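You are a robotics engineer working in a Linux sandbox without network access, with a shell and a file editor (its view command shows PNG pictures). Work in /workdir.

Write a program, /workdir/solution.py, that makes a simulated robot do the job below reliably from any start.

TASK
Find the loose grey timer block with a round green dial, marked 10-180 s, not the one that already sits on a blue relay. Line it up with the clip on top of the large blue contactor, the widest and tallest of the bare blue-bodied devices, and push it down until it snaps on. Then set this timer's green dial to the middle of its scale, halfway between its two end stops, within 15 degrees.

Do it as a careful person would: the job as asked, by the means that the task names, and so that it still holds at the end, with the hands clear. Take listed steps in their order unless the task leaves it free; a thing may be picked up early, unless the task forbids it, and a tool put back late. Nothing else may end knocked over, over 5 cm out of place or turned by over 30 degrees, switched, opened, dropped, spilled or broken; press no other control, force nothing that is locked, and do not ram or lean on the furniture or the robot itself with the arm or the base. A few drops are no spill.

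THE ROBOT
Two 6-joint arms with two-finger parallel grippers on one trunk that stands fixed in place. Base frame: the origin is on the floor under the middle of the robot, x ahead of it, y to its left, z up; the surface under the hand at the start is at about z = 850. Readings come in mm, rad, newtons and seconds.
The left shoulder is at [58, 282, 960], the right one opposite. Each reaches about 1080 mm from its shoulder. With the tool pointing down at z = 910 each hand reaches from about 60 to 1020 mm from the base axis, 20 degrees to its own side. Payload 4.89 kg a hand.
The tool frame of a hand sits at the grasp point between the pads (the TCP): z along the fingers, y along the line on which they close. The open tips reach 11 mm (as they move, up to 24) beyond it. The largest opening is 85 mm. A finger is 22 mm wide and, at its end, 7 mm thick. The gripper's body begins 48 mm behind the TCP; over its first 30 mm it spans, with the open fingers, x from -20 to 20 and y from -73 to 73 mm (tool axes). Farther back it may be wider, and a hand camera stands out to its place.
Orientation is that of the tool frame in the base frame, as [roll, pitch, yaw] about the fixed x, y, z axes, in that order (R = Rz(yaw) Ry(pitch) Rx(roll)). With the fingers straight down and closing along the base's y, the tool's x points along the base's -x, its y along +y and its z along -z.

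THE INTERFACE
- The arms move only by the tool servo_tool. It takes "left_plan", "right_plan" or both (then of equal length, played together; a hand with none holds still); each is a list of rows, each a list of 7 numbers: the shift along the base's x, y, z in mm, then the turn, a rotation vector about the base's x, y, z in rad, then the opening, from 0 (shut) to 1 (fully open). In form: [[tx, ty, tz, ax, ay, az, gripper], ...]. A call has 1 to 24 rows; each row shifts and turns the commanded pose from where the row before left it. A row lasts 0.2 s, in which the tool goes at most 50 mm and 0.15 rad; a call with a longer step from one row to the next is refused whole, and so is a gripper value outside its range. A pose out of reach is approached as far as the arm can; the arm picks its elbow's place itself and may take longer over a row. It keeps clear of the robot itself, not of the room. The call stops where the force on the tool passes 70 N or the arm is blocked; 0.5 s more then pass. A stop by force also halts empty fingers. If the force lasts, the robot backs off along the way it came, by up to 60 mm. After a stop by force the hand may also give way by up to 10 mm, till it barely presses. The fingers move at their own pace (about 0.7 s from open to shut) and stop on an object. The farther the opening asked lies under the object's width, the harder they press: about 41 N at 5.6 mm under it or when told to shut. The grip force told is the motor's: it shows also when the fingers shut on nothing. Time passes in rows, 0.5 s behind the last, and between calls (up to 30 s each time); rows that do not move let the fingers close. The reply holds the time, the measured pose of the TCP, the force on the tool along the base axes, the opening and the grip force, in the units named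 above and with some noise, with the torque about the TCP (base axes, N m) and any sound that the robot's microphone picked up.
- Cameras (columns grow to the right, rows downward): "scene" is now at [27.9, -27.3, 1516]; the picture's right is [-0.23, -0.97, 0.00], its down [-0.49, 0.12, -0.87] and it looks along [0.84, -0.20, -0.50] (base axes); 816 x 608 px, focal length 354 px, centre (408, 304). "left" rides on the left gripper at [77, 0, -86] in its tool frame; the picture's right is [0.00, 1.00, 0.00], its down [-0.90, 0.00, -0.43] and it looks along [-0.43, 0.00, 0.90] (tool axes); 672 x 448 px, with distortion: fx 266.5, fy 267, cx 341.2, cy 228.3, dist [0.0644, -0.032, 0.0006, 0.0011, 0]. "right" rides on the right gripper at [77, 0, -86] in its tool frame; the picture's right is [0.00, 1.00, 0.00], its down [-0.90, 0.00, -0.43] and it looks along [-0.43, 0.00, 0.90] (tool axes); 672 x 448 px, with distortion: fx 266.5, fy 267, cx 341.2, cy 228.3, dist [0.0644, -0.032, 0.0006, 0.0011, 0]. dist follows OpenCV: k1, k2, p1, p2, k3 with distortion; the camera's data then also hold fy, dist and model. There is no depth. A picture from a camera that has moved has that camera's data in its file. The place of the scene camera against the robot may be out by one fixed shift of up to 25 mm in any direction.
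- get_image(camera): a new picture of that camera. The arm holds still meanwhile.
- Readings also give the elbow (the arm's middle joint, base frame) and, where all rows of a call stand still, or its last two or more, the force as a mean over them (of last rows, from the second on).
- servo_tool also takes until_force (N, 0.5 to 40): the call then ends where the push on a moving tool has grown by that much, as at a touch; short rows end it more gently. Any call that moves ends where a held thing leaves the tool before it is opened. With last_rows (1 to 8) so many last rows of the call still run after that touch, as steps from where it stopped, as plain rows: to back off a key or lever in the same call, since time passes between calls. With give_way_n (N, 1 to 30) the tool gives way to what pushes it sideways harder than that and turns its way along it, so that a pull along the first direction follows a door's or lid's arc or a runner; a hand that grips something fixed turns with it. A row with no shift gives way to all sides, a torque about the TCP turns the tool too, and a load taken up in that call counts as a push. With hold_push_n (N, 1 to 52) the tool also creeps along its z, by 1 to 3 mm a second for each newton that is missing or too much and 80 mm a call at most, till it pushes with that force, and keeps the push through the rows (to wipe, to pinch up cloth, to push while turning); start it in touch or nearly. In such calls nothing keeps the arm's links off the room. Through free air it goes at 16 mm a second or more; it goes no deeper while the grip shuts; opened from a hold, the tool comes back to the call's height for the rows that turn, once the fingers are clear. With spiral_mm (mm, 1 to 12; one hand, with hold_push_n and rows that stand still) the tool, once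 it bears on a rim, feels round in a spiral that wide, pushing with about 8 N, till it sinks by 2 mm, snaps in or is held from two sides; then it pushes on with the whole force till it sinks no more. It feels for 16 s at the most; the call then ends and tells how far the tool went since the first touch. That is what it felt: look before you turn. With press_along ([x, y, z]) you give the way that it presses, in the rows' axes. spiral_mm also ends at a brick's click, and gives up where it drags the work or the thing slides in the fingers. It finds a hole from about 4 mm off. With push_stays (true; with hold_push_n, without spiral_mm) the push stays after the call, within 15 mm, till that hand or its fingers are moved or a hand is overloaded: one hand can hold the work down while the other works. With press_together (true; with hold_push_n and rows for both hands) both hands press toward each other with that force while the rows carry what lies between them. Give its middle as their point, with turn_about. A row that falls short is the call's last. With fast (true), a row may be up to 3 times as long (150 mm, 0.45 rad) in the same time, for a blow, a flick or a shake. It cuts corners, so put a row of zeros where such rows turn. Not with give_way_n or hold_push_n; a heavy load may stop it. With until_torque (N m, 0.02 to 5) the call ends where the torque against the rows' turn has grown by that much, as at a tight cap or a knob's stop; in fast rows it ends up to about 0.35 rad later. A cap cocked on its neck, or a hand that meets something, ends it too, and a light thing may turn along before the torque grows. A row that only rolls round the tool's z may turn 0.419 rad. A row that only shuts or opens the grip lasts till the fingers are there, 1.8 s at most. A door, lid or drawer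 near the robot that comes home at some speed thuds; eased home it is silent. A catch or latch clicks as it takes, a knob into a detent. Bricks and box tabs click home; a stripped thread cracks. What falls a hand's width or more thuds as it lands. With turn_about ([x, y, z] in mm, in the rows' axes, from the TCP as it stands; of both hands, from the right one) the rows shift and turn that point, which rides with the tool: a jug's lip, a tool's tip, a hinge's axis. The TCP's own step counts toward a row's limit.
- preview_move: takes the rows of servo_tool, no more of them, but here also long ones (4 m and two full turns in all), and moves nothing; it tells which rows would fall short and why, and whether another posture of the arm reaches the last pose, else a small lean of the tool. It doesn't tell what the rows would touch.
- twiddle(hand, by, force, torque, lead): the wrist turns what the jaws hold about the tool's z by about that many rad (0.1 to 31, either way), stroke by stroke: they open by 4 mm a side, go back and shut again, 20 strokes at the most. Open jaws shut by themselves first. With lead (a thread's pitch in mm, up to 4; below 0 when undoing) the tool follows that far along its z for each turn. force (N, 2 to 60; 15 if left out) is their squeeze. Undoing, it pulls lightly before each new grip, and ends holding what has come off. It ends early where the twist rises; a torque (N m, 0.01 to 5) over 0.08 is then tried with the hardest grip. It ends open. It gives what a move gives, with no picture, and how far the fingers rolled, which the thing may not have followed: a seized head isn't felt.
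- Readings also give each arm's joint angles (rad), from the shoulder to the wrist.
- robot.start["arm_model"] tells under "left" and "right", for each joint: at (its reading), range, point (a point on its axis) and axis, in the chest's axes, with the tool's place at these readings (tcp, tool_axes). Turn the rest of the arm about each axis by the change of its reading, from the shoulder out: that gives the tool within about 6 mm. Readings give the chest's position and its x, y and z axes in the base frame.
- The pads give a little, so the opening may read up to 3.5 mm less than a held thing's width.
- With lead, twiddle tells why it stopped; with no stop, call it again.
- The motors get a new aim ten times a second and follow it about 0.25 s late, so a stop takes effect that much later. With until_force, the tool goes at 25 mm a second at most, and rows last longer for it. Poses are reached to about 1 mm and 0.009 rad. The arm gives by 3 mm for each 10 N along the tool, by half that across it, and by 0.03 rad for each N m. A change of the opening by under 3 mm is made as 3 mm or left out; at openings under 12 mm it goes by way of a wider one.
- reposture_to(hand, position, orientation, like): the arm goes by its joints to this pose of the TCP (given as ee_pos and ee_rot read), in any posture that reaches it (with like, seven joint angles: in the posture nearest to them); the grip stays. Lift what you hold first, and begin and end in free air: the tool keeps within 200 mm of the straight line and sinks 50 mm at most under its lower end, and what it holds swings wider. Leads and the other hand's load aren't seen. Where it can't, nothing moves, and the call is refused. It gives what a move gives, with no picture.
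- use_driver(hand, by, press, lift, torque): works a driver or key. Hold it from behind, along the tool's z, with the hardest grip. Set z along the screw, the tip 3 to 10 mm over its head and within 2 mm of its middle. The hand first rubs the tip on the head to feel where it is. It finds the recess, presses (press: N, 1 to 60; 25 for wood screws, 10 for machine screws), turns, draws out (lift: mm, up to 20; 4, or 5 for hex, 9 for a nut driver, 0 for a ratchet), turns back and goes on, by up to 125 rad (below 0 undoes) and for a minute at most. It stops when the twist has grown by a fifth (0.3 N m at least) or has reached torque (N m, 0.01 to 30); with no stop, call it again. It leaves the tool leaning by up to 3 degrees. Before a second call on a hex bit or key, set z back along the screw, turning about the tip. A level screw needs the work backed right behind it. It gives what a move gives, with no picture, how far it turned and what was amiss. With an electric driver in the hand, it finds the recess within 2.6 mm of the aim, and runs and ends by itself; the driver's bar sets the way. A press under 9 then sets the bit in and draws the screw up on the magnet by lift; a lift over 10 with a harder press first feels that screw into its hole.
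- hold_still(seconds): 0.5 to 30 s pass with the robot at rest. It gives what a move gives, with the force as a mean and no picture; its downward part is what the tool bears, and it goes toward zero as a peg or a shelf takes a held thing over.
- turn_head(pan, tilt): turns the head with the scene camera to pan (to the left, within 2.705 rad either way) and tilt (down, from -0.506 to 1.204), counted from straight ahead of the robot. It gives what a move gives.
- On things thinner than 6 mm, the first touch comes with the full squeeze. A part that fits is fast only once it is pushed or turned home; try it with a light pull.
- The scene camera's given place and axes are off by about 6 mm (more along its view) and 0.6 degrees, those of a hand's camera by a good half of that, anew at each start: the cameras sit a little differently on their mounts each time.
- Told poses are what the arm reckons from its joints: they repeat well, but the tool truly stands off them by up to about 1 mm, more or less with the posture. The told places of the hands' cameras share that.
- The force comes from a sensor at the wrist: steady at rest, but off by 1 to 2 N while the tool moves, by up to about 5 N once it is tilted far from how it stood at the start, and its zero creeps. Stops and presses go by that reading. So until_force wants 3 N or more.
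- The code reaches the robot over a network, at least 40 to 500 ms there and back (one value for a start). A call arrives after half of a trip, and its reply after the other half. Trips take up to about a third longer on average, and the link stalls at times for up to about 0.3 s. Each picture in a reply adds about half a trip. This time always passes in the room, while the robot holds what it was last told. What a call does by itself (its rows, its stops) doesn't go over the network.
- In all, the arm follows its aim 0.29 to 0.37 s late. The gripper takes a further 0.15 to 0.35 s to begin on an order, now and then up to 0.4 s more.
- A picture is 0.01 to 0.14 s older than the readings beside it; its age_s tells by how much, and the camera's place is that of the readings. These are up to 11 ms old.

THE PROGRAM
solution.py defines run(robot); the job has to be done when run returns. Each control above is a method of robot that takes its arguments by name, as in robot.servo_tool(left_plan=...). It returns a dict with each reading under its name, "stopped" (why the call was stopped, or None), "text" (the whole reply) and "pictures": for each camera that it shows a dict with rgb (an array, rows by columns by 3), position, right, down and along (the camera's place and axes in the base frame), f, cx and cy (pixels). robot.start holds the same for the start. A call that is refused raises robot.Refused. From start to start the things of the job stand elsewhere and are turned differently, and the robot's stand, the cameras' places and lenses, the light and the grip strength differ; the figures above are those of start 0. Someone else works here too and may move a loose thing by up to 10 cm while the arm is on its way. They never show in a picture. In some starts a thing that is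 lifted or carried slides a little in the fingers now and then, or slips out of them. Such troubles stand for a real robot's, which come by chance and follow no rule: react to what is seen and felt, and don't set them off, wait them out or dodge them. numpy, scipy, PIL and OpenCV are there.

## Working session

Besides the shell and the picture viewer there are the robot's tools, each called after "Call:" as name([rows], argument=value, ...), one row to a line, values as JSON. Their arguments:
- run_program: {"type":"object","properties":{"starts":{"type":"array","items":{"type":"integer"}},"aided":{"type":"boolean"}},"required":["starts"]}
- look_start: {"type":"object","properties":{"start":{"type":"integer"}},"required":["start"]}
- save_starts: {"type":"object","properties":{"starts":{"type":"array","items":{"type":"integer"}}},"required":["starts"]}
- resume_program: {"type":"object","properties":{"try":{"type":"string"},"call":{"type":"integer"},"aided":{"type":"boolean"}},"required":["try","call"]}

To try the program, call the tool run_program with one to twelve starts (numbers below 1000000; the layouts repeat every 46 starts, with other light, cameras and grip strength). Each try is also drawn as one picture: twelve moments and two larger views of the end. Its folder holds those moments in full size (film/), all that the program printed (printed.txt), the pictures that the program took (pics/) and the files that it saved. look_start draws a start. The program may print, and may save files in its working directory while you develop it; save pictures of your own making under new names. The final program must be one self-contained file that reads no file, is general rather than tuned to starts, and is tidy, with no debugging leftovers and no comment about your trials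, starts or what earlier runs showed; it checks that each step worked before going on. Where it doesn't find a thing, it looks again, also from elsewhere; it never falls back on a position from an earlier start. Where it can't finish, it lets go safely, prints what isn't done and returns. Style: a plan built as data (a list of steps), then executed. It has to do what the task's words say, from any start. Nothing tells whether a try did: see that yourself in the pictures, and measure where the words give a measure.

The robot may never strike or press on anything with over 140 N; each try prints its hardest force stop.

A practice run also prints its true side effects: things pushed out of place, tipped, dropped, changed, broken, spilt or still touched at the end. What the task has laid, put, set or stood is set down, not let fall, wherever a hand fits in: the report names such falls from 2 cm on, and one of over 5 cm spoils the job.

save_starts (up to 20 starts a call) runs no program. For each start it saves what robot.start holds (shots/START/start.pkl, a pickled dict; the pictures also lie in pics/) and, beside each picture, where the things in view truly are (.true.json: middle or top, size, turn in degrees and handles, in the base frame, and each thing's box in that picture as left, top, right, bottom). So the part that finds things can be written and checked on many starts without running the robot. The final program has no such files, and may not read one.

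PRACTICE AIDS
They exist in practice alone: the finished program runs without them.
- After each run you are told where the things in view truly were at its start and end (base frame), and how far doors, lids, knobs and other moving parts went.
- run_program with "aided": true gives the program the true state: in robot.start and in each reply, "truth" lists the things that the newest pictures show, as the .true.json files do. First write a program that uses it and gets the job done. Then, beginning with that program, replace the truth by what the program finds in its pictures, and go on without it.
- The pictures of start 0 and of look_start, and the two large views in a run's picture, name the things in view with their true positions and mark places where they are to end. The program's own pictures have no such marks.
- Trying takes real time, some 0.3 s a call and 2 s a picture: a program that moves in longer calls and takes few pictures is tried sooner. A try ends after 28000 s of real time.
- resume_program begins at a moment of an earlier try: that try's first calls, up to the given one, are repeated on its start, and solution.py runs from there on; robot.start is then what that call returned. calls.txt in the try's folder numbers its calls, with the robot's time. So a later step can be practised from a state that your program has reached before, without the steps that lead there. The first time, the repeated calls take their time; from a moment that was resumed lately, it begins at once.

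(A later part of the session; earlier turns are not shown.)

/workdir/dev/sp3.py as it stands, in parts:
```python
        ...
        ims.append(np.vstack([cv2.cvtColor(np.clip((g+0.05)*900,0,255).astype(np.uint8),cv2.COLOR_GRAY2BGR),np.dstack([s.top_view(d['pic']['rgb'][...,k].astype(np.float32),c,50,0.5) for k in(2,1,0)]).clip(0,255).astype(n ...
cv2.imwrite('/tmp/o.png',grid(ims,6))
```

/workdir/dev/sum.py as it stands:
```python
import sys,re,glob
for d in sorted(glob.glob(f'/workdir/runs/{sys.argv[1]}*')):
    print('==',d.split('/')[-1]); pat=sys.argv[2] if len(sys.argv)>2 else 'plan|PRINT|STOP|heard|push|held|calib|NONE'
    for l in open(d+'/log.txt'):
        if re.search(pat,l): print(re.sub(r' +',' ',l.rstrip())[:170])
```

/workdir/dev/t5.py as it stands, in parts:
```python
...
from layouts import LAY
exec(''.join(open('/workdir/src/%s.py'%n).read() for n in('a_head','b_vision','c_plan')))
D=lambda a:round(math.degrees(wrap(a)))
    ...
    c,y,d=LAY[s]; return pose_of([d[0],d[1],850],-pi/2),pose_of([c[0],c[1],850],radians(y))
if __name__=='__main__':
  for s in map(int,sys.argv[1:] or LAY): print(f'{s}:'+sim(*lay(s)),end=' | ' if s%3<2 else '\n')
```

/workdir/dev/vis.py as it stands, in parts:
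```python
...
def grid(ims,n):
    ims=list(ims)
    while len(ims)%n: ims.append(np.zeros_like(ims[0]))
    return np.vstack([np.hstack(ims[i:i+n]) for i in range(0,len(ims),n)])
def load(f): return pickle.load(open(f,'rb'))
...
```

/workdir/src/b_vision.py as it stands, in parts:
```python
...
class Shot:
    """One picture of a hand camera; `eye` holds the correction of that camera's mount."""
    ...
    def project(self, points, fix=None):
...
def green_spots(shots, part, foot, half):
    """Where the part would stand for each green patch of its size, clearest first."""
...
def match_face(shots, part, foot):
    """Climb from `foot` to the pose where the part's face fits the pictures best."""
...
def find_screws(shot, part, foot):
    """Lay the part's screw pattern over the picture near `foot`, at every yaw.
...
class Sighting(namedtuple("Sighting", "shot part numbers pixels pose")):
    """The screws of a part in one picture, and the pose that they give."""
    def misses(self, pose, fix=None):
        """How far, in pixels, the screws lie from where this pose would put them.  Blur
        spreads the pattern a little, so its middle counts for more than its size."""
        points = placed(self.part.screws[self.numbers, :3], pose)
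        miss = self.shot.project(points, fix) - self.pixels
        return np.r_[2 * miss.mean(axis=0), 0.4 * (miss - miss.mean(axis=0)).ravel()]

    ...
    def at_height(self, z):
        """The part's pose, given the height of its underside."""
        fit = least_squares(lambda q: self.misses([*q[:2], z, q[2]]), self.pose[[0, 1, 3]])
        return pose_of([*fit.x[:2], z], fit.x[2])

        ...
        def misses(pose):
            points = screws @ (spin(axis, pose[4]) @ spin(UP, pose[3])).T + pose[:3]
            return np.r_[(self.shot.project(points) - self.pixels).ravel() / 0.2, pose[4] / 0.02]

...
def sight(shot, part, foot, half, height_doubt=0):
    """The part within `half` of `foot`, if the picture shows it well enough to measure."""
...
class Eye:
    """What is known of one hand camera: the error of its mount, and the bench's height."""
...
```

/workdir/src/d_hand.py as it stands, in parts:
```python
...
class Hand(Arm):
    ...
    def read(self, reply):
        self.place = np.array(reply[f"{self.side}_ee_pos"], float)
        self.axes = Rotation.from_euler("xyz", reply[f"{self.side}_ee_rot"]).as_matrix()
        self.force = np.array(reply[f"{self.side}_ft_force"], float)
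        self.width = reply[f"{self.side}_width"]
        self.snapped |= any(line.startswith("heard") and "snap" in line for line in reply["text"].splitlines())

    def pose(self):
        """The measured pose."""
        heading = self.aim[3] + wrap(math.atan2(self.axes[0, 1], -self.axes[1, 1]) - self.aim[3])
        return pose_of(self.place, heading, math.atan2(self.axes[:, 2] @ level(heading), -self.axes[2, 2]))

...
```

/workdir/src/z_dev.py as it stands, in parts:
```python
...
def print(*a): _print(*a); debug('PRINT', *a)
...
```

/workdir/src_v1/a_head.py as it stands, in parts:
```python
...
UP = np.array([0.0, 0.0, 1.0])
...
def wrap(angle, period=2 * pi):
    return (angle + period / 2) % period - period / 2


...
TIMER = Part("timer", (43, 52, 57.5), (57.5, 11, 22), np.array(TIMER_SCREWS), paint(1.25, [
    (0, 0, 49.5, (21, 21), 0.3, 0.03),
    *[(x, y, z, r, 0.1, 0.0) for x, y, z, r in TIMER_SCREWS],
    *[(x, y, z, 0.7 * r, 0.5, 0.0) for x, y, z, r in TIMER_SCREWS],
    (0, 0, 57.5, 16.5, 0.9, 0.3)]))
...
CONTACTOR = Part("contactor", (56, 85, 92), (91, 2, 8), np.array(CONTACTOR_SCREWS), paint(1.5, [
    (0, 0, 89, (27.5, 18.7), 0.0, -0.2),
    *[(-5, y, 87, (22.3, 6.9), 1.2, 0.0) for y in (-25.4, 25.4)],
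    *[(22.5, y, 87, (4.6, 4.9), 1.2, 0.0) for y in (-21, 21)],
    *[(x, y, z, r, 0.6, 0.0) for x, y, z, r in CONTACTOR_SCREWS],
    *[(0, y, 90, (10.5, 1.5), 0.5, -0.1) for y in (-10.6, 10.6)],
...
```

Call:
run_program(starts=[10,43,44,45,5,20], aided=true)

```text
start 10: the program ran to its end; ended at 225 s after 137 calls; force stops 0; side effects: none; picture: runs/015_start10/film.png
truly, at the start (base frame, mm): large contactor middle [1041.0, -77.0, 896.0], turned 151.0 degrees; 10-180 s delay dial middle [780.0, -70.0, 903.0], turned to -90.0 degrees (shut -135.0, open 135.0); level timer mode dial middle [699.0, 188.0, 915.0], turned to -0.0 degrees (shut -135.0, open 135.0); level timer range dial middle [712.0, 189.0, 915.0], turned to -0.0 degrees (shut -135.0, open 135.0); level timer time dial middle [725.0, 189.0, 917.0], turned to -0.0 degrees (shut -135.0, open 135.0); time relay middle [723.0, 142.0, 890.0], turned -90.0 degrees; time relay middle [724.0, 119.0, 890.0], turned -90.0 degrees; phase monitor middle [723.0, 163.0, 890.0], turned -90.0 degrees; current dial middle [769.0, 100.0, 926.0], turned to 0.0 degrees (shut -135.0, open 135.0); level timer middle [715.0, 186.0, 882.0], turned -88.0 degrees; starter stop button middle [769.0, 86.0, 922.0], slid to 4.0 (shut 0.0, open 4.0); starter start button middle [770.0, 70.0, 926.0], slid to 0.0 (shut 0.0, open 4.0); float switch lead middle [744.0, 215.0, 899.0]; push-button contact block middle [698.0, 71.0, 863.0], turned -87.0 degrees; float switch middle [710.0, 243.0, 871.0], turned -112.0 degrees; float middle [705.0, 246.0, 865.0], slid to 5.0 (shut 0.0, open 8.0)
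truly, at the end (base frame, mm): large contactor middle [1012.0, -79.0, 896.0], turned 142.0 degrees; 10-180 s delay dial middle [778.0, -71.0, 903.0], turned to -90.0 degrees (shut -135.0, open 135.0); pneumatic timer middle [778.0, -71.0, 875.0], turned 145.0 degrees; timer release catch middle [790.0, -54.0, 869.0], turned to -0.0 degrees (shut 0.0, open 16.0); starter start button middle [770.0, 70.0, 926.0], slid to 0.0 (shut 0.0, open 4.0); starter stop button middle [769.0, 86.0, 922.0], slid to 4.0 (shut 0.0, open 4.0); current dial middle [769.0, 100.0, 926.0], turned to 0.0 degrees (shut -135.0, open 135.0); motor starter middle [769.0, 84.0, 887.0], turned -89.0 degrees; terminal screwdriver middle [765.0, -215.0, 865.0], turned -2.0 degrees; time relay range dial middle [737.0, 124.0, 931.0], turned to 0.0 degrees (shut -135.0, open 135.0); time relay time dial middle [728.0, 124.0, 931.0], turned to 0.0 degrees (shut -135.0, open 135.0); push-button contact block middle [698.0, 71.0, 863.0], turned -87.0 degrees; time relay middle [724.0, 119.0, 890.0], turned -90.0 degrees; time relay time dial middle [728.0, 147.0, 931.0], turned to 0.0 degrees (shut -135.0, open 135.0); contact carrier middle [1011.0, -80.0, 938.0], slid to -0.0 (shut 0.0, open 4.0); time relay middle [723.0, 142.0, 890.0], turned -90.0 degrees
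truly, parts that move: 10-180 s delay dial turns from -135 (shut) to 135 (open) degrees: -90 at the start, -90 to -90 on the way, -90 at the end; level timer mode dial turns from -135 (shut) to 135 (open) degrees: -0 at the start, -0 to -0 on the way, -0 at the end; level timer range dial turns from -135 (shut) to 135 (open) degrees: -0 at the start, -0 to -0 on the way, -0 at the end; level timer time dial turns from -135 (shut) to 135 (open) degrees: -0 at the start, -0 to -0 on the way, -0 at the end; current dial turns from -135 (shut) to 135 (open) degrees: 0 at the start, 0 to 0 on the way, 0 at the end; starter stop button slides from 0 (shut) to 4 (open) mm: 4 at the start, 4 to 4 on the way, 4 at the end; starter start button slides from 0 (shut) to 4 (open) mm: 0 at the start, 0 to 0 on the way, 0 at the end; float slides from 0 (shut) to 8 (open) mm: 5 at the start, 5 to 5 on the way, 5 at the end
Could not measure them from close by: the parts do not show from close by.
Could not bring them within one arm's reach: something is in the way of the fingers.
Could not bring them within one arm's reach: the timer has been moved.
Could not pick up the timer: the timer has been moved.
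Not done: find the timer and the contactor; measure them from close by; bring them within one arm's reach; pick up the timer; snap it onto the contactor; set the dial to mid-scale; take the hands away.

start 43: the program ran to its end; ended at 134 s after 88 calls; force stops 0; side effects: none; picture: runs/015_start43/film.png
truly, at the start (base frame, mm): large contactor middle [1032.0, -32.0, 896.0], turned -101.0 degrees; 10-180 s delay dial middle [830.0, -20.0, 903.0], turned to -90.0 degrees (shut -135.0, open 135.0); level timer mode dial middle [749.0, 238.0, 915.0], turned to -0.0 degrees (shut -135.0, open 135.0); level timer range dial middle [762.0, 239.0, 915.0], turned to -0.0 degrees (shut -135.0, open 135.0); level timer time dial middle [775.0, 239.0, 917.0], turned to -0.0 degrees (shut -135.0, open 135.0); phase monitor middle [773.0, 213.0, 890.0], turned -90.0 degrees; time relay middle [773.0, 192.0, 890.0], turned -90.0 degrees; level timer middle [765.0, 236.0, 882.0], turned -88.0 degrees; time relay middle [774.0, 169.0, 890.0], turned -90.0 degrees; float switch middle [760.0, 293.0, 871.0], turned -112.0 degrees; float switch lead middle [794.0, 265.0, 899.0]; float middle [755.0, 296.0, 865.0], slid to 5.0 (shut 0.0, open 8.0); push-button contact block middle [748.0, 121.0, 863.0], turned -87.0 degrees; current dial middle [819.0, 150.0, 926.0], turned to 0.0 degrees (shut -135.0, open 135.0); starter stop button middle [819.0, 136.0, 922.0], slid to 4.0 (shut 0.0, open 4.0); starter start button middle [820.0, 120.0, 926.0], slid to 0.0 (shut 0.0, open 4.0)
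truly, at the end (base frame, mm): large contactor middle [940.0, -9.0, 896.0], turned -99.0 degrees; 10-180 s delay dial middle [942.0, -9.0, 993.0], turned to 0.2 degrees (shut -135.0, open 135.0); pneumatic timer middle [942.0, -9.0, 965.0], turned -99.0 degrees; timer release catch middle [921.0, -6.0, 959.0], turned to -0.0 degrees (shut 0.0, open 16.0); starter start button middle [820.0, 120.0, 926.0], slid to 0.0 (shut 0.0, open 4.0); power relay middle [1025.0, 82.0, 863.0], turned -92.0 degrees; starter stop button middle [819.0, 136.0, 922.0], slid to 4.0 (shut 0.0, open 4.0); current dial middle [819.0, 150.0, 926.0], turned to 0.0 degrees (shut -135.0, open 135.0); latching relay middle [1013.0, 134.0, 861.0], turned -87.0 degrees; motor starter middle [819.0, 134.0, 887.0], turned -89.0 degrees; dimmer module middle [1083.0, 89.0, 862.0], turned -94.0 degrees; contact carrier middle [914.0, 219.0, 924.0], slid to -0.0 (shut 0.0, open 4.0); time relay range dial middle [787.0, 174.0, 931.0], turned to 0.0 degrees (shut -135.0, open 135.0); time relay time dial middle [778.0, 174.0, 931.0], turned to 0.0 degrees (shut -135.0, open 135.0); terminal screwdriver middle [815.0, -165.0, 865.0], turned -2.0 degrees; control relay middle [912.0, 218.0, 889.0], turned -89.0 degrees
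truly, parts that move: 10-180 s delay dial turns from -135 (shut) to 135 (open) degrees: -90 at the start, -90 to 0.2 on the way, 0.2 at the end; level timer mode dial turns from -135 (shut) to 135 (open) degrees: -0 at the start, -0 to -0 on the way, -0 at the end; level timer range dial turns from -135 (shut) to 135 (open) degrees: -0 at the start, -0 to -0 on the way, -0 at the end; level timer time dial turns from -135 (shut) to 135 (open) degrees: -0 at the start, -0 to -0 on the way, -0 at the end; float slides from 0 (shut) to 8 (open) mm: 5 at the start, 5 to 5 on the way, 5 at the end; current dial turns from -135 (shut) to 135 (open) degrees: 0 at the start, 0 to 0 on the way, 0 at the end; starter stop button slides from 0 (shut) to 4 (open) mm: 4 at the start, 4 to 4 on the way, 4 at the end; starter start button slides from 0 (shut) to 4 (open) mm: 0 at the start, 0 to 0 on the way, 0 at the end
The timer is on the contactor and its dial is at mid-scale.

start 44: the program ran to its end; ended at 154 s after 114 calls; force stops 0; side effects: none; picture: runs/015_start44/film.png
truly, at the start (base frame, mm): large contactor middle [967.0, -70.0, 896.0], turned -160.0 degrees; 10-180 s delay dial middle [880.0, -70.0, 903.0], turned to -90.0 degrees (shut -135.0, open 135.0); level timer mode dial middle [799.0, 188.0, 915.0], turned to -0.0 degrees (shut -135.0, open 135.0); level timer range dial middle [812.0, 189.0, 915.0], turned to -0.0 degrees (shut -135.0, open 135.0); level timer time dial middle [825.0, 189.0, 917.0], turned to -0.0 degrees (shut -135.0, open 135.0); level timer middle [815.0, 186.0, 882.0], turned -88.0 degrees; float switch middle [810.0, 243.0, 871.0], turned -112.0 degrees; phase monitor middle [823.0, 163.0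, 890.0], turned -90.0 degrees; float middle [805.0, 246.0, 865.0], slid to 5.0 (shut 0.0, open 8.0); float switch lead middle [844.0, 215.0, 899.0]; contact block plunger middle [798.0, 333.0, 887.0], slid to -0.0 (shut 0.0, open 3.0); time relay middle [823.0, 142.0, 890.0], turned -90.0 degrees; time relay middle [824.0, 119.0, 890.0], turned -90.0 degrees; auxiliary contact block middle [798.0, 346.0, 869.0], turned -91.0 degrees; label flap middle [863.0, 307.0, 912.0], turned to -0.0 degrees (shut 0.0, open 100.0); contact block catch middle [778.0, 347.0, 858.0], turned to -0.0 degrees (shut 0.0, open 16.0)
truly, at the end (base frame, mm): large contactor middle [1037.0, -19.0, 896.0], turned -160.0 degrees; 10-180 s delay dial middle [880.0, -70.0, 903.0], turned to -90.0 degrees (shut -135.0, open 135.0); contact carrier middle [1037.0, -21.0, 938.0], slid to -0.0 (shut 0.0, open 4.0); starter start button middle [870.0, 70.0, 926.0], slid to 0.0 (shut 0.0, open 4.0); pneumatic timer middle [880.0, -70.0, 875.0], turned -90.0 degrees; timer release catch middle [859.0, -70.0, 869.0], turned to -0.0 degrees (shut 0.0, open 16.0); motor starter middle [869.0, 84.0, 887.0], turned -89.0 degrees; contact carrier middle [964.0, 168.0, 924.0], slid to -0.0 (shut 0.0, open 4.0); power relay middle [1075.0, 32.0, 863.0], turned -92.0 degrees; latching relay middle [1063.0, 84.0, 861.0], turned -87.0 degrees; time relay middle [824.0, 119.0, 890.0], turned -90.0 degrees; control relay middle [962.0, 168.0, 889.0], turned -89.0 degrees; push-button contact block middle [798.0, 71.0, 863.0], turned -87.0 degrees; contactor test plunger middle [1070.0, 188.0, 938.0], slid to -0.0 (shut 0.0, open 4.0); time relay middle [823.0, 142.0, 890.0], turned -90.0 degrees; dimmer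 module middle [1133.0, 39.0, 862.0], turned -94.0 degrees
truly, parts that move: 10-180 s delay dial turns from -135 (shut) to 135 (open) degrees: -90 at the start, -90 to -90 on the way, -90 at the end; level timer mode dial turns from -135 (shut) to 135 (open) degrees: -0 at the start, -0 to -0 on the way, -0 at the end; level timer range dial turns from -135 (shut) to 135 (open) degrees: -0 at the start, -0 to -0 on the way, -0 at the end; level timer time dial turns from -135 (shut) to 135 (open) degrees: -0 at the start, -0 to -0 on the way, -0 at the end; float slides from 0 (shut) to 8 (open) mm: 5 at the start, 5 to 5 on the way, 5 at the end; contact block plunger slides from 0 (shut) to 3 (open) mm: -0 at the start, -0 to -0 on the way, -0 at the end; label flap turns from 0 (shut) to 100 (open) degrees: -0 at the start, -0 to -0 on the way, -0 at the end; contact block catch turns from 0 (shut) to 16 (open) degrees: -0 at the start, -0 to -0 on the way, -0 at the end
Could not bring them within one arm's reach: the contactor is out of reach.
Could not bring them within one arm's reach: the contactor is out of reach.
Could not bring them within one arm's reach: the contactor is out of reach.
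Could not bring them within one arm's reach: the contactor is out of reach.
Not done: find the timer and the contactor; measure them from close by; bring them within one arm's reach; pick up the timer; snap it onto the contactor; set the dial to mid-scale; take the hands away.

start 45: the program ran to its end; ended at 191 s after 131 calls; force stops 0; side effects: none; picture: runs/015_start45/film.png
truly, at the start (base frame, mm): large contactor middle [736.0, -9.0, 896.0], turned -37.0 degrees; 10-180 s delay dial middle [830.0, -70.0, 903.0], turned to -90.0 degrees (shut -135.0, open 135.0); level timer mode dial middle [749.0, 189.0, 915.0], turned to -0.0 degrees (shut -135.0, open 135.0); level timer range dial middle [762.0, 189.0, 915.0], turned to -0.0 degrees (shut -135.0, open 135.0); level timer time dial middle [775.0, 190.0, 917.0], turned to -0.0 degrees (shut -135.0, open 135.0); phase monitor middle [773.0, 163.0, 890.0], turned -90.0 degrees; time relay middle [773.0, 142.0, 890.0], turned -90.0 degrees; time relay middle [774.0, 119.0, 890.0], turned -90.0 degrees; level timer middle [765.0, 186.0, 882.0], turned -88.0 degrees; float switch lead middle [794.0, 215.0, 899.0]; current dial middle [819.0, 100.0, 926.0], turned to 0.0 degrees (shut -135.0, open 135.0); float switch middle [760.0, 243.0, 871.0], turned -112.0 degrees; starter stop button middle [819.0, 86.0, 922.0], slid to 4.0 (shut 0.0, open 4.0); float middle [755.0, 246.0, 865.0], slid to 5.0 (shut 0.0, open 8.0); starter start button middle [820.0, 70.0, 926.0], slid to 0.0 (shut 0.0, open 4.0); push-button contact block middle [748.0, 71.0, 863.0], turned -87.0 degrees
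truly, at the end (base frame, mm): large contactor middle [736.0, -9.0, 896.0], turned -37.0 degrees; 10-180 s delay dial middle [830.0, -70.0, 903.0], turned to -90.0 degrees (shut -135.0, open 135.0); pneumatic timer middle [830.0, -70.0, 875.0], turned -90.0 degrees; timer release catch middle [809.0, -70.0, 869.0], turned to -0.0 degrees (shut 0.0, open 16.0); starter start button middle [820.0, 70.0, 926.0], slid to 0.0 (shut 0.0, open 4.0); starter stop button middle [819.0, 86.0, 922.0], slid to 4.0 (shut 0.0, open 4.0); current dial middle [819.0, 100.0, 926.0], turned to 0.0 degrees (shut -135.0, open 135.0); motor starter middle [819.0, 84.0, 887.0], turned -89.0 degrees; time relay range dial middle [787.0, 124.0, 931.0], turned to 0.0 degrees (shut -135.0, open 135.0); time relay time dial middle [778.0, 124.0, 931.0], turned to 0.0 degrees (shut -135.0, open 135.0); terminal screwdriver middle [815.0, -215.0, 865.0], turned -2.0 degrees; push-button contact block middle [748.0, 71.0, 863.0], turned -87.0 degrees; time relay range dial middle [786.0, 148.0, 931.0], turned to 0.0 degrees (shut -135.0, open 135.0); time relay middle [774.0, 119.0, 890.0], turned -90.0 degrees; time relay time dial middle [778.0, 148.0, 931.0], turned to 0.0 degrees (shut -135.0, open 135.0); time relay middle [773.0, 142.0, 890.0], turned -90.0 degrees
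truly, parts that move: 10-180 s delay dial turns from -135 (shut) to 135 (open) degrees: -90 at the start, -90 to -90 on the way, -90 at the end; level timer mode dial turns from -135 (shut) to 135 (open) degrees: -0 at the start, -0 to -0 on the way, -0 at the end; level timer range dial turns from -135 (shut) to 135 (open) degrees: -0 at the start, -0 to -0 on the way, -0 at the end; level timer time dial turns from -135 (shut) to 135 (open) degrees: -0 at the start, -0 to -0 on the way, -0 at the end; current dial turns from -135 (shut) to 135 (open) degrees: 0 at the start, 0 to 0 on the way, 0 at the end; starter stop button slides from 0 (shut) to 4 (open) mm: 4 at the start, 4 to 4 on the way, 4 at the end; float slides from 0 (shut) to 8 (open) mm: 5 at the start, 5 to 5 on the way, 5 at the end; starter start button slides from 0 (shut) to 4 (open) mm: 0 at the start, 0 to 0 on the way, 0 at the end
Could not measure them from close by: the parts do not show from close by.
Could not measure them from close by: the parts do not show from close by.
Could not pick up the timer: the timer has been moved.
Could not pick up the timer: the timer has been moved.
Not done: find the timer and the contactor; measure them from close by; bring them within one arm's reach; pick up the timer; snap it onto the contactor; set the dial to mid-scale; take the hands away.

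start 5: the program ran to its end; ended at 310 s after 179 calls; force stops 0; side effects: none; picture: runs/015_start5/film.png
truly, at the start (base frame, mm): large contactor middle [913.0, -47.0, 896.0], turned 103.0 degrees; 10-180 s delay dial middle [880.0, -120.0, 903.0], turned to -90.0 degrees (shut -135.0, open 135.0); green box middle [860.0, -400.0, 888.0], turned -90.0 degrees; terminal screwdriver middle [865.0, -265.0, 865.0], turned -2.0 degrees; level timer mode dial middle [799.0, 138.0, 915.0], turned to -0.0 degrees (shut -135.0, open 135.0); level timer range dial middle [812.0, 139.0, 915.0], turned to -0.0 degrees (shut -135.0, open 135.0); contact block catch middle [778.0, 297.0, 858.0], turned to -0.0 degrees (shut 0.0, open 16.0); auxiliary contact block middle [798.0, 296.0, 869.0], turned -91.0 degrees; float switch middle [810.0, 193.0, 871.0], turned -112.0 degrees; float middle [805.0, 196.0, 865.0], slid to 5.0 (shut 0.0, open 8.0); level timer middle [815.0, 136.0, 882.0], turned -88.0 degrees; phase monitor middle [823.0, 113.0, 890.0], turned -90.0 degrees; float switch lead middle [844.0, 165.0, 899.0]; contact block catch middle [779.0, 349.0, 858.0], turned to -0.0 degrees (shut 0.0, open 16.0); time relay middle [823.0, 92.0, 890.0], turned -90.0 degrees; auxiliary contact block middle [799.0, 349.0, 869.0], turned -90.0 degrees
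truly, at the end (base frame, mm): large contactor middle [921.0, -39.0, 896.0], turned 99.0 degrees; 10-180 s delay dial middle [906.0, -127.0, 903.0], turned to -90.0 degrees (shut -135.0, open 135.0); contact carrier middle [919.0, -39.0, 938.0], slid to -0.0 (shut 0.0, open 4.0); pneumatic timer middle [906.0, -127.0, 875.0], turned -108.0 degrees; timer release catch middle [886.0, -121.0, 869.0], turned to -0.0 degrees (shut 0.0, open 16.0); starter start button middle [870.0, 20.0, 926.0], slid to 0.0 (shut 0.0, open 4.0); starter stop button middle [869.0, 36.0, 922.0], slid to 4.0 (shut 0.0, open 4.0); current dial middle [869.0, 50.0, 926.0], turned to 0.0 degrees (shut -135.0, open 135.0); terminal screwdriver middle [865.0, -265.0, 865.0], turned -2.0 degrees; motor starter middle [869.0, 34.0, 887.0], turned -89.0 degrees; time relay range dial middle [837.0, 74.0, 931.0], turned to 0.0 degrees (shut -135.0, open 135.0); time relay time dial middle [828.0, 74.0, 931.0], turned to 0.0 degrees (shut -135.0, open 135.0); push-button contact block middle [798.0, 21.0, 863.0], turned -87.0 degrees; time relay middle [824.0, 69.0, 890.0], turned -90.0 degrees; time relay range dial middle [836.0, 97.0, 931.0], turned to 0.0 degrees (shut -135.0, open 135.0); time relay time dial middle [828.0, 97.0, 931.0], turned to 0.0 degrees (shut -135.0, open 135.0)
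truly, parts that move: 10-180 s delay dial turns from -135 (shut) to 135 (open) degrees: -90 at the start, -90 to -90 on the way, -90 at the end; level timer mode dial turns from -135 (shut) to 135 (open) degrees: -0 at the start, -0 to -0 on the way, -0 at the end; level timer range dial turns from -135 (shut) to 135 (open) degrees: -0 at the start, -0 to -0 on the way, -0 at the end; contact block catch turns from 0 (shut) to 16 (open) degrees: -0 at the start, -0 to -0 on the way, -0 at the end; float slides from 0 (shut) to 8 (open) mm: 5 at the start, 5 to 5 on the way, 5 at the end; contact block catch turns from 0 (shut) to 16 (open) degrees: -0 at the start, -0 to -0 on the way, -0 at the end; timer release catch turns from 0 (shut) to 16 (open) degrees: -0 at the start, -0 to -0 on the way, -0 at the end; contact carrier slides from 0 (shut) to 4 (open) mm: -0 at the start, -0 to -0 on the way, -0 at the end
Could not bring them within one arm's reach: the contactor has been moved.
Could not measure them from close by: the timer's top does not show.
Could not snap it onto the contactor: the contactor has been moved out of this grasp's reach.
Could not bring them within one arm's reach: the timer has been moved.
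Not done: find the timer and the contactor; measure them from close by; bring them within one arm's reach; pick up the timer; snap it onto the contactor; set the dial to mid-scale; take the hands away.

start 20: the program ran to its end; ended at 165 s after 113 calls; force stops 0; side effects: air timer tipped; picture: runs/015_start20/film.png
truly, at the start (base frame, mm): large contactor middle [966.0, -132.0, 896.0], turned 93.0 degrees; 10-180 s delay dial middle [880.0, -120.0, 903.0], turned to -90.0 degrees (shut -135.0, open 135.0); green box middle [860.0, -400.0, 888.0], turned -90.0 degrees; level timer mode dial middle [799.0, 139.0, 915.0], turned to -0.0 degrees (shut -135.0, open 135.0); terminal screwdriver middle [865.0, -265.0, 865.0], turned -2.0 degrees; level timer range dial middle [812.0, 139.0, 915.0], turned to -0.0 degrees (shut -135.0, open 135.0); level timer time dial middle [825.0, 140.0, 917.0], turned to -0.0 degrees (shut -135.0, open 135.0); red box middle [855.0, -625.0, 888.0], turned -90.0 degrees; phase monitor middle [823.0, 113.0, 890.0], turned -90.0 degrees; time relay middle [823.0, 92.0, 890.0], turned -90.0 degrees; level timer middle [815.0, 136.0, 882.0], turned -88.0 degrees; time relay middle [824.0, 69.0, 890.0], turned -90.0 degrees; float switch middle [810.0, 193.0, 871.0], turned -112.0 degrees; push-button contact block middle [798.0, 21.0, 863.0], turned -87.0 degrees; float middle [805.0, 196.0, 865.0], slid to 5.0 (shut 0.0, open 8.0); float switch lead middle [844.0, 165.0, 899.0]
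truly, at the end (base frame, mm): large contactor middle [966.0, -134.0, 896.0], turned 83.0 degrees; 10-180 s delay dial middle [846.0, -125.0, 874.0], turned to -90.0 degrees (shut -135.0, open 135.0); level timer mode dial middle [799.0, 139.0, 915.0], turned to -0.0 degrees (shut -135.0, open 135.0); level timer range dial middle [812.0, 139.0, 915.0], turned to -0.0 degrees (shut -135.0, open 135.0); level timer time dial middle [825.0, 140.0, 917.0], turned to -0.0 degrees (shut -135.0, open 135.0); float switch lead middle [844.0, 165.0, 899.0]; phase monitor middle [823.0, 113.0, 890.0], turned -90.0 degrees; label flap middle [863.0, 257.0, 912.0], turned to -0.0 degrees (shut 0.0, open 100.0); level timer middle [815.0, 136.0, 882.0], turned -88.0 degrees; time relay middle [823.0, 92.0, 890.0], turned -90.0 degrees; float switch middle [810.0, 193.0, 871.0], turned -112.0 degrees; current dial middle [869.0, 50.0, 926.0], turned to 0.0 degrees (shut -135.0, open 135.0); time relay middle [824.0, 69.0, 890.0], turned -90.0 degrees; float middle [805.0, 196.0, 865.0], slid to 5.0 (shut 0.0, open 8.0); starter stop button middle [869.0, 36.0, 922.0], slid to 4.0 (shut 0.0, open 4.0); contact block plunger middle [798.0, 283.0, 887.0], slid to -0.0 (shut 0.0, open 3.0)
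truly, parts that move: 10-180 s delay dial turns from -135 (shut) to 135 (open) degrees: -90 at the start, -90 to -90 on the way, -90 at the end; level timer mode dial turns from -135 (shut) to 135 (open) degrees: -0 at the start, -0 to -0 on the way, -0 at the end; level timer range dial turns from -135 (shut) to 135 (open) degrees: -0 at the start, -0 to -0 on the way, -0 at the end; level timer time dial turns from -135 (shut) to 135 (open) degrees: -0 at the start, -0 to -0 on the way, -0 at the end; float slides from 0 (shut) to 8 (open) mm: 5 at the start, 5 to 5 on the way, 5 at the end; timer release catch turns from 0 (shut) to 16 (open) degrees: -0 at the start, -0 to -0 on the way, -0 at the end; contactor test plunger slides from 0 (shut) to 4 (open) mm: -0 at the start, -0 to -0 on the way, -0 at the end; contactor tester probe lid turns from 0 (shut) to 130 (open) degrees: -0 at the start, -0 to -0 on the way, -0 at the end
Could not pick up the timer: the timer has been moved.
Could not pick up the timer: stopped in row 11 (right hand): the held thing left the tool; the commanded pose is now the measured one.
Could not find the timer and the contactor: the timer or the contactor is not in sight.
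Could not find the timer and the contactor: the timer or the contactor is not in sight.
Not done: find the timer and the contactor; measure them from close by; bring them within one arm's reach; pick up the timer; snap it onto the contactor; set the dial to mid-scale; take the hands away.
```

```bash
cd /workdir && python3 dev/sum.py 015_start10 . | cut -c1-150; python3 dev/sum.py 015_start45 . | cut -c1-150
```

```text
== 015_start10
[10s c4] truth pneum [780, -70, 875] y-90 t0 large [1041, -77, 896] y151 t0 dial -90 catch -0
[12s c6] done find the timer and the contactor
[40s c25] PRINT Could not measure them from close by: the parts do not show from close by.
[47s c31] done find the timer and the contactor
[73s c50] calib right 0.09 [ 3. -2.7 -3. ] [ 0.1 -0.2 -0.1] 848.95
[76s c53] see timer NONE
[82s c57] see timer [779.3 -69.4 849. ] y89.8 off 3.7
[87s c61] see contactor [1039.4 -77.3 849. ] y151.4 off 4.4
[87s c61] done measure them from close by
[87s c61] plan contactor right tilt 55 51>33
[108s c68] truth pneum [780, -70, 875] y-90 t0 large [1041, -77, 896] y151 t0 dial -90
[108s c68] see contactor [1038.9 -77.5 849. ] y151.5 off 0.6
[112s c69] STOP stopped in row 9 (right hand): the arm was blocked (forearm on something outside); the com [1018.2 -89.8 976.7]
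[112s c69] PRINT Could not bring them within one arm's reach: something is in the way of the fingers.
[129s c76] truth pneum [780, -70, 875] y-90 t0 large [1041, -77, 896] y151 t0 dial -90 catch -0
[131s c78] done find the timer and the contactor
[136s c81] see timer [778.9 -69.8 849. ] y89.8 off 1.9
[141s c85] see contactor [1039.6 -77.5 849. ] y151.4 off 1.1
[141s c85] done measure them from close by
[141s c85] plan contactor right tilt 55 341>331
[148s c89] see contactor [1040.2 -77.5 849. ] y151.5 off 0.6
[163s c98] truth pneum [780, -70, 875] y-90 t0 large [1012, -79, 896] y142 t0 dial -90 catch -0
[163s c98] see contactor [1010. -79. 849.] y142.2 off 36.7
[163s c98] plan timer right tilt 15 360>235
[168s c102] see timer NONE
[168s c102] PRINT Could not bring them within one arm's reach: the timer has been moved.
[174s c108] done find the timer and the contactor
[179s c111] see timer [778.8 -69.9 849. ] y-90.2 off 2.0
[184s c115] see contactor [1010.4 -79.1 849. ] y142.1 off 1.2
[184s c115] done measure them from close by
[184s c115] plan timer right tilt 15 360>235
[189s c119] see timer [778.7 -69.2 849. ] y-90.2 off 0.7
[197s c122] took 42.80 [-6.9 -1. 35.7]
[208s c128] truth pneum [778, -71, 875] y145 t0 large [1012, -79, 896] y142 t0 dial -90 catch -0
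[208s c128] see timer [778.8 -71.1 849. ] y144.9 off 0.3
[208s c128] plan seat right tilt 45 55>52
[208s c128] done bring them within one arm's reach
[222s c135] see timer NONE
[222s c135] PRINT Could not pick up the timer: the timer has been moved.
[225s c137] PRINT Not done: find the timer and the contactor; measure them from close by; bring them within one arm's reach; pick up the timer; snap i
== 015_start45
[9s c4] truth pneum [830, -70, 875] y-90 t0 large [736, -9, 896] y-37 t0 dial -90 catch -0
[12s c6] done find the timer and the contactor
[22s c13] truth large [736, -9, 896] y-37 t0 dial -90
[28s c17] truth pneum [830, -70, 875] y-90 t0 large [736, -9, 896] y-37 t0 dial -90 catch -0
[38s c25] PRINT Could not measure them from close by: the parts do not show from close by.
[44s c31] done find the timer and the contactor
[54s c38] truth large [736, -9, 896] y-37 t0 dial -90
[60s c42] truth pneum [830, -70, 875] y-90 t0 large [736, -9, 896] y-37 t0 dial -90 catch -0
[71s c50] PRINT Could not measure them from close by: the parts do not show from close by.
[78s c56] done find the timer and the contactor
[88s c63] truth large [736, -9, 896] y-37 t0 dial -90
[94s c67] truth pneum [830, -70, 875] y-90 t0 large [736, -9, 896] y-37 t0 dial -90 catch -0
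[105s c75] calib right 0.08 [ 1.2 -2.2 -5.9] [ 0. -0.2 -0.1] 849.14
[109s c78] see timer [829.9 -69.6 849.1] y90.0 off 2.7
[114s c82] see contactor [737.1 -7.5 849.1] y-36.9 off 2.4
[114s c82] done measure them from close by
[114s c82] plan seat left tilt 15 -0>53
[150s c105] calib left 0.09 [ 1.7 1.8 -2.5] [ 0.3 0. -0.3] 849.36
[150s c105] done bring them within one arm's reach
[154s c109] see timer NONE
[154s c109] PRINT Could not pick up the timer: the timer has been moved.
[168s c117] done find the timer and the contactor
[173s c120] see timer [829.5 -69.6 849.1] y90.0 off 1.9
[178s c124] see contactor [737.2 -7.5 849.1] y-36.9 off 1.5
[178s c124] done measure them from close by
[178s c124] plan seat left tilt 15 0>53
[183s c126] done bring them within one arm's reach
[188s c129] see timer NONE
[188s c129] PRINT Could not pick up the timer: the timer has been moved.
[191s c131] PRINT Not done: find the timer and the contactor; measure them from close by; bring them within one arm's reach; pick up the timer; snap i
```

```bash
cd /workdir/dev && cat > reg.py <<'E'
import sys,glob,pickle,os
exec(''.join(open('/workdir/src/%s.py'%n).read() for n in('a_head','b_vision')))
np.set_printoptions(precision=1,suppress=True,linewidth=160)
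def cases(pats):
    for d in sorted(x for p in pats for x in glob.glob(f'/workdir/runs/{p}*')):
        for f in sorted(glob.glob(d+'/p*.pkl')):
            x=pickle.load(open(f,'rb'))
            if not x.get('truth') or 'fix' not in x: continue
            T={t['name']:t for t in x['truth']}
            eye=Eye(); eye.fix=x['fix']; eye.bench=x['bench']; s=Shot(x['pic'],eye)
            for part,n,h in((TIMER,'pneumatic timer',25),(CONTACTOR,'large contactor',46)):
                if n not in T or T[n]['tilt']>8: continue
                foot=np.array(T[n]['centre'],float)-h*UP; top=foot+part.size[2]*UP
                dist=np.linalg.norm(s.place-top); uv=s.project(top[None])[0]
                if dist>240 or not(60<uv[0]<610 and 35<uv[1]<345): continue
                if part is CONTACTOR and 'pneumatic timer' in T and np.linalg.norm(np.array(T['pneumatic timer']['centre'])[:2]-foot[:2])<30: continue
                yield f[14:-4].replace('start',''),x,s,part,foot,radians(T[n]['yaw']),dist,uv
def why(s,part,foot):
    fits=[(match_face([s],part,sp),sp) for sp in green_spots([s],part,foot,120)]
    fits=[f for f in fits if np.linalg.norm(f[1][:2]-foot[:2])<15]
    if not fits: return 'nospot'
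    (sc,pose),_=max(fits,key=lambda f:f[0][0]); o=f'sc{sc:.2f} d{pose[:3]-foot}'
    for _ in range(2):
        pose[3],numbers,pixels=find_screws(s,part,pose[:3]); o+=f' n{len(numbers)}'
        if len(numbers)<3: return o
        seen=Sighting(s,part,numbers,pixels,pose); fit=least_squares(seen.misses,pose[:4]); pose[:4]=fit.x
    return o+f' r{abs(fit.fun[2:]).mean():.2f} d{pose[:3]-foot}'
if __name__=='__main__':
    ok=0; bad=[]
    for name,x,s,part,foot,yaw,dist,uv in cases(sys.argv[1:]):
        seen=sight(s,part,foot,120)
        if seen is None: print(name,part.name[0],f'd{dist:.0f}',uv.astype(int),why(s,part,foot)); bad.append((name,x['pic']['rgb'],uv,dist)); continue
        p=seen.at_height(foot[2]); e=np.hypot(*(p[:2]-foot[:2])); ey=np.degrees(wrap(p[3]-yaw,pi if part is TIMER else 2*pi))
        if e>(3 if x['fix'].any() else 9) or abs(ey)>2.5: print(name,part.name[0],f'WRONG {e:.1f} {ey:.1f} n{len(seen.numbers)} r{abs(seen.misses(seen.pose)[2:]).mean():.2f}'); bad.append((name,x['pic']['rgb'],uv,dist))
        else: ok+=1
    print('ok',ok,'bad',len(bad))
    from vis import grid
    ims=[]
    for name,rgb,uv,dist in bad[:32]:
        h=int(48*267/dist); im=cv2.resize(cv2.getRectSubPix(rgb[...,::-1].copy(),(2*h,2*h),tuple(map(float,uv))),(190,190),interpolation=cv2.INTER_CUBIC)
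        cv2.putText(im,name,(2,12),0,0.45,(0,0,255),1); ims.append(im)
    if ims: cv2.imwrite('/tmp/o.png',grid(ims,8))
E
time python3 reg.py 015_start10 015_start45 015_start5 015_start20 | cut -c1-130
```

```text
015_10/p017 t WRONG 6.1 -90.0 n3 r0.09
015_10/p021 t d162 [353 270] sc0.62 d[-1.8  4.5  2.4] n3 n2
015_10/p025 t d146 [352 178] sc0.70 d[-4.2  3.2 11.2] n4 n4 r0.22 d[-6.6  3.9  9.8]
015_10/p046 t d163 [350 276] sc0.62 d[-3.4  4.6  5.9] n3 n4 r0.20 d[-7.9  4.6 10.6]
015_10/p050 t d149 [350 180] sc0.71 d[-4.8  3.1  7.5] n3 n3 r0.19 d[-2.   3.5  9.3]
015_10/p053 t d149 [343 186] sc0.72 d[-1.4  0.4 11.2] n2
015_10/p081 t d150 [337 182] sc0.70 d[-1.5  0.1 11.2] n2
015_10/p102 t d175 [335 256] sc0.74 d[ 2.6 -0.  10.8] n3 n4 r0.21 d[ 5.3  1.2 12.8]
015_10/p119 t d175 [334 255] sc0.74 d[ 2.5 -0.  10.8] n3 n3 r0.16 d[ 5.   0.5 13.4]
015_20/p054 t d180 [335 264] sc0.77 d[ 0.9 -0.1 12.3] n4 n3 r0.23 d[-0.4  0.3 15.3]
015_20/p063 t d152 [334 172] sc0.75 d[-0.5 -0.   7.5] n2
015_45/p021 t WRONG 2.3 -90.0 n3 r0.07
015_45/p025 t d175 [344 225] sc0.70 d[-2.3  2.  12.5] n3 n3 r0.17 d[-0.   2.   7.9]
015_45/p042 t WRONG 4.2 -89.2 n3 r0.10
015_45/p050 t d175 [344 227] sc0.70 d[-1.9  2.5  5. ] n3 n3 r0.17 d[-4.5  2.2  8.2]
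015_45/p075 t d175 [343 227] sc0.70 d[-2.7  1.5 13.7] n4 n4 r0.12 d[-1.9 -1.2 14.6]
015_45/p109 t d177 [339 255] sc0.76 d[ 4.4 -0.3 14.4] n4 n3 r0.16 d[ 6.1 -0.7 13.2]
015_45/p120 t d177 [338 228] sc0.69 d[-0.5  0.4 17.5] n4 n4 r0.30 d[ 1.9 -0.3 16.6]
015_45/p129 t d177 [337 252] sc0.76 d[ 4.6 -1.4 14.4] n3 n3 r0.22 d[ 1.8 -0.5 14.1]
015_5/p009 t d199 [452 242] sc0.57 d[-2.5  8.   9. ] n2
015_5/p021 t d186 [346 223] sc0.56 d[-3.6  4.   6.6] n2
015_5/p025 t d149 [349 179] sc0.65 d[-1.4  3.1  6.2] n3 n2
015_5/p028 t d149 [343 181] sc0.64 d[-0.4 -1.3 10. ] n3 n3 r0.19 d[ 2.3 -0.2 13. ]
015_5/p032 t d212 [441 236] sc0.58 d[-3.1  3.  10.1] n3 n4 r0.25 d[-2.1  5.1 14.1]
015_5/p086 t d150 [336 178] sc0.65 d[-0.5  0.  10. ] n4 n4 r0.21 d[-2.6 -0.4 13. ]
015_5/p090 t d175 [336 178] sc0.65 d[-0.5  0.  13.7] n3 n3 r0.16 d[-2.6 -0.5 14.7]
015_5/p098 t d211 [436 238] sc0.58 d[-4.4  4.1 14.6] n3 n3 r0.19 d[-2.2  3.9 13.5]
015_5/p123 t d98 [334 270] sc0.49 d[-2.  -0.1  8.5] n3 n3 r0.25 d[0.2 0.5 8.6]
015_5/p158 t d160 [333 174] sc0.67 d[ 0.3 -0.1 15. ] n3 n3 r0.19 d[-2.3  0.3 13.7]
015_5/p162 t d159 [332 175] sc0.66 d[-0.1 -0.  13.7] n3 n3 r0.18 d[-2.5  0.2 13.5]
015_5/p166 t d159 [330 271] sc0.62 d[-0.6 -0.  12.5] n3 n2
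015_5/p177 t d164 [340 298] sc0.65 d[-1.  -1.  16.2] n3 n3 r0.19 d[-3.  -0.4 14.7]
ok 93 bad 32
real	0m31.276s
user	0m29.659s
sys	0m0.572s
```

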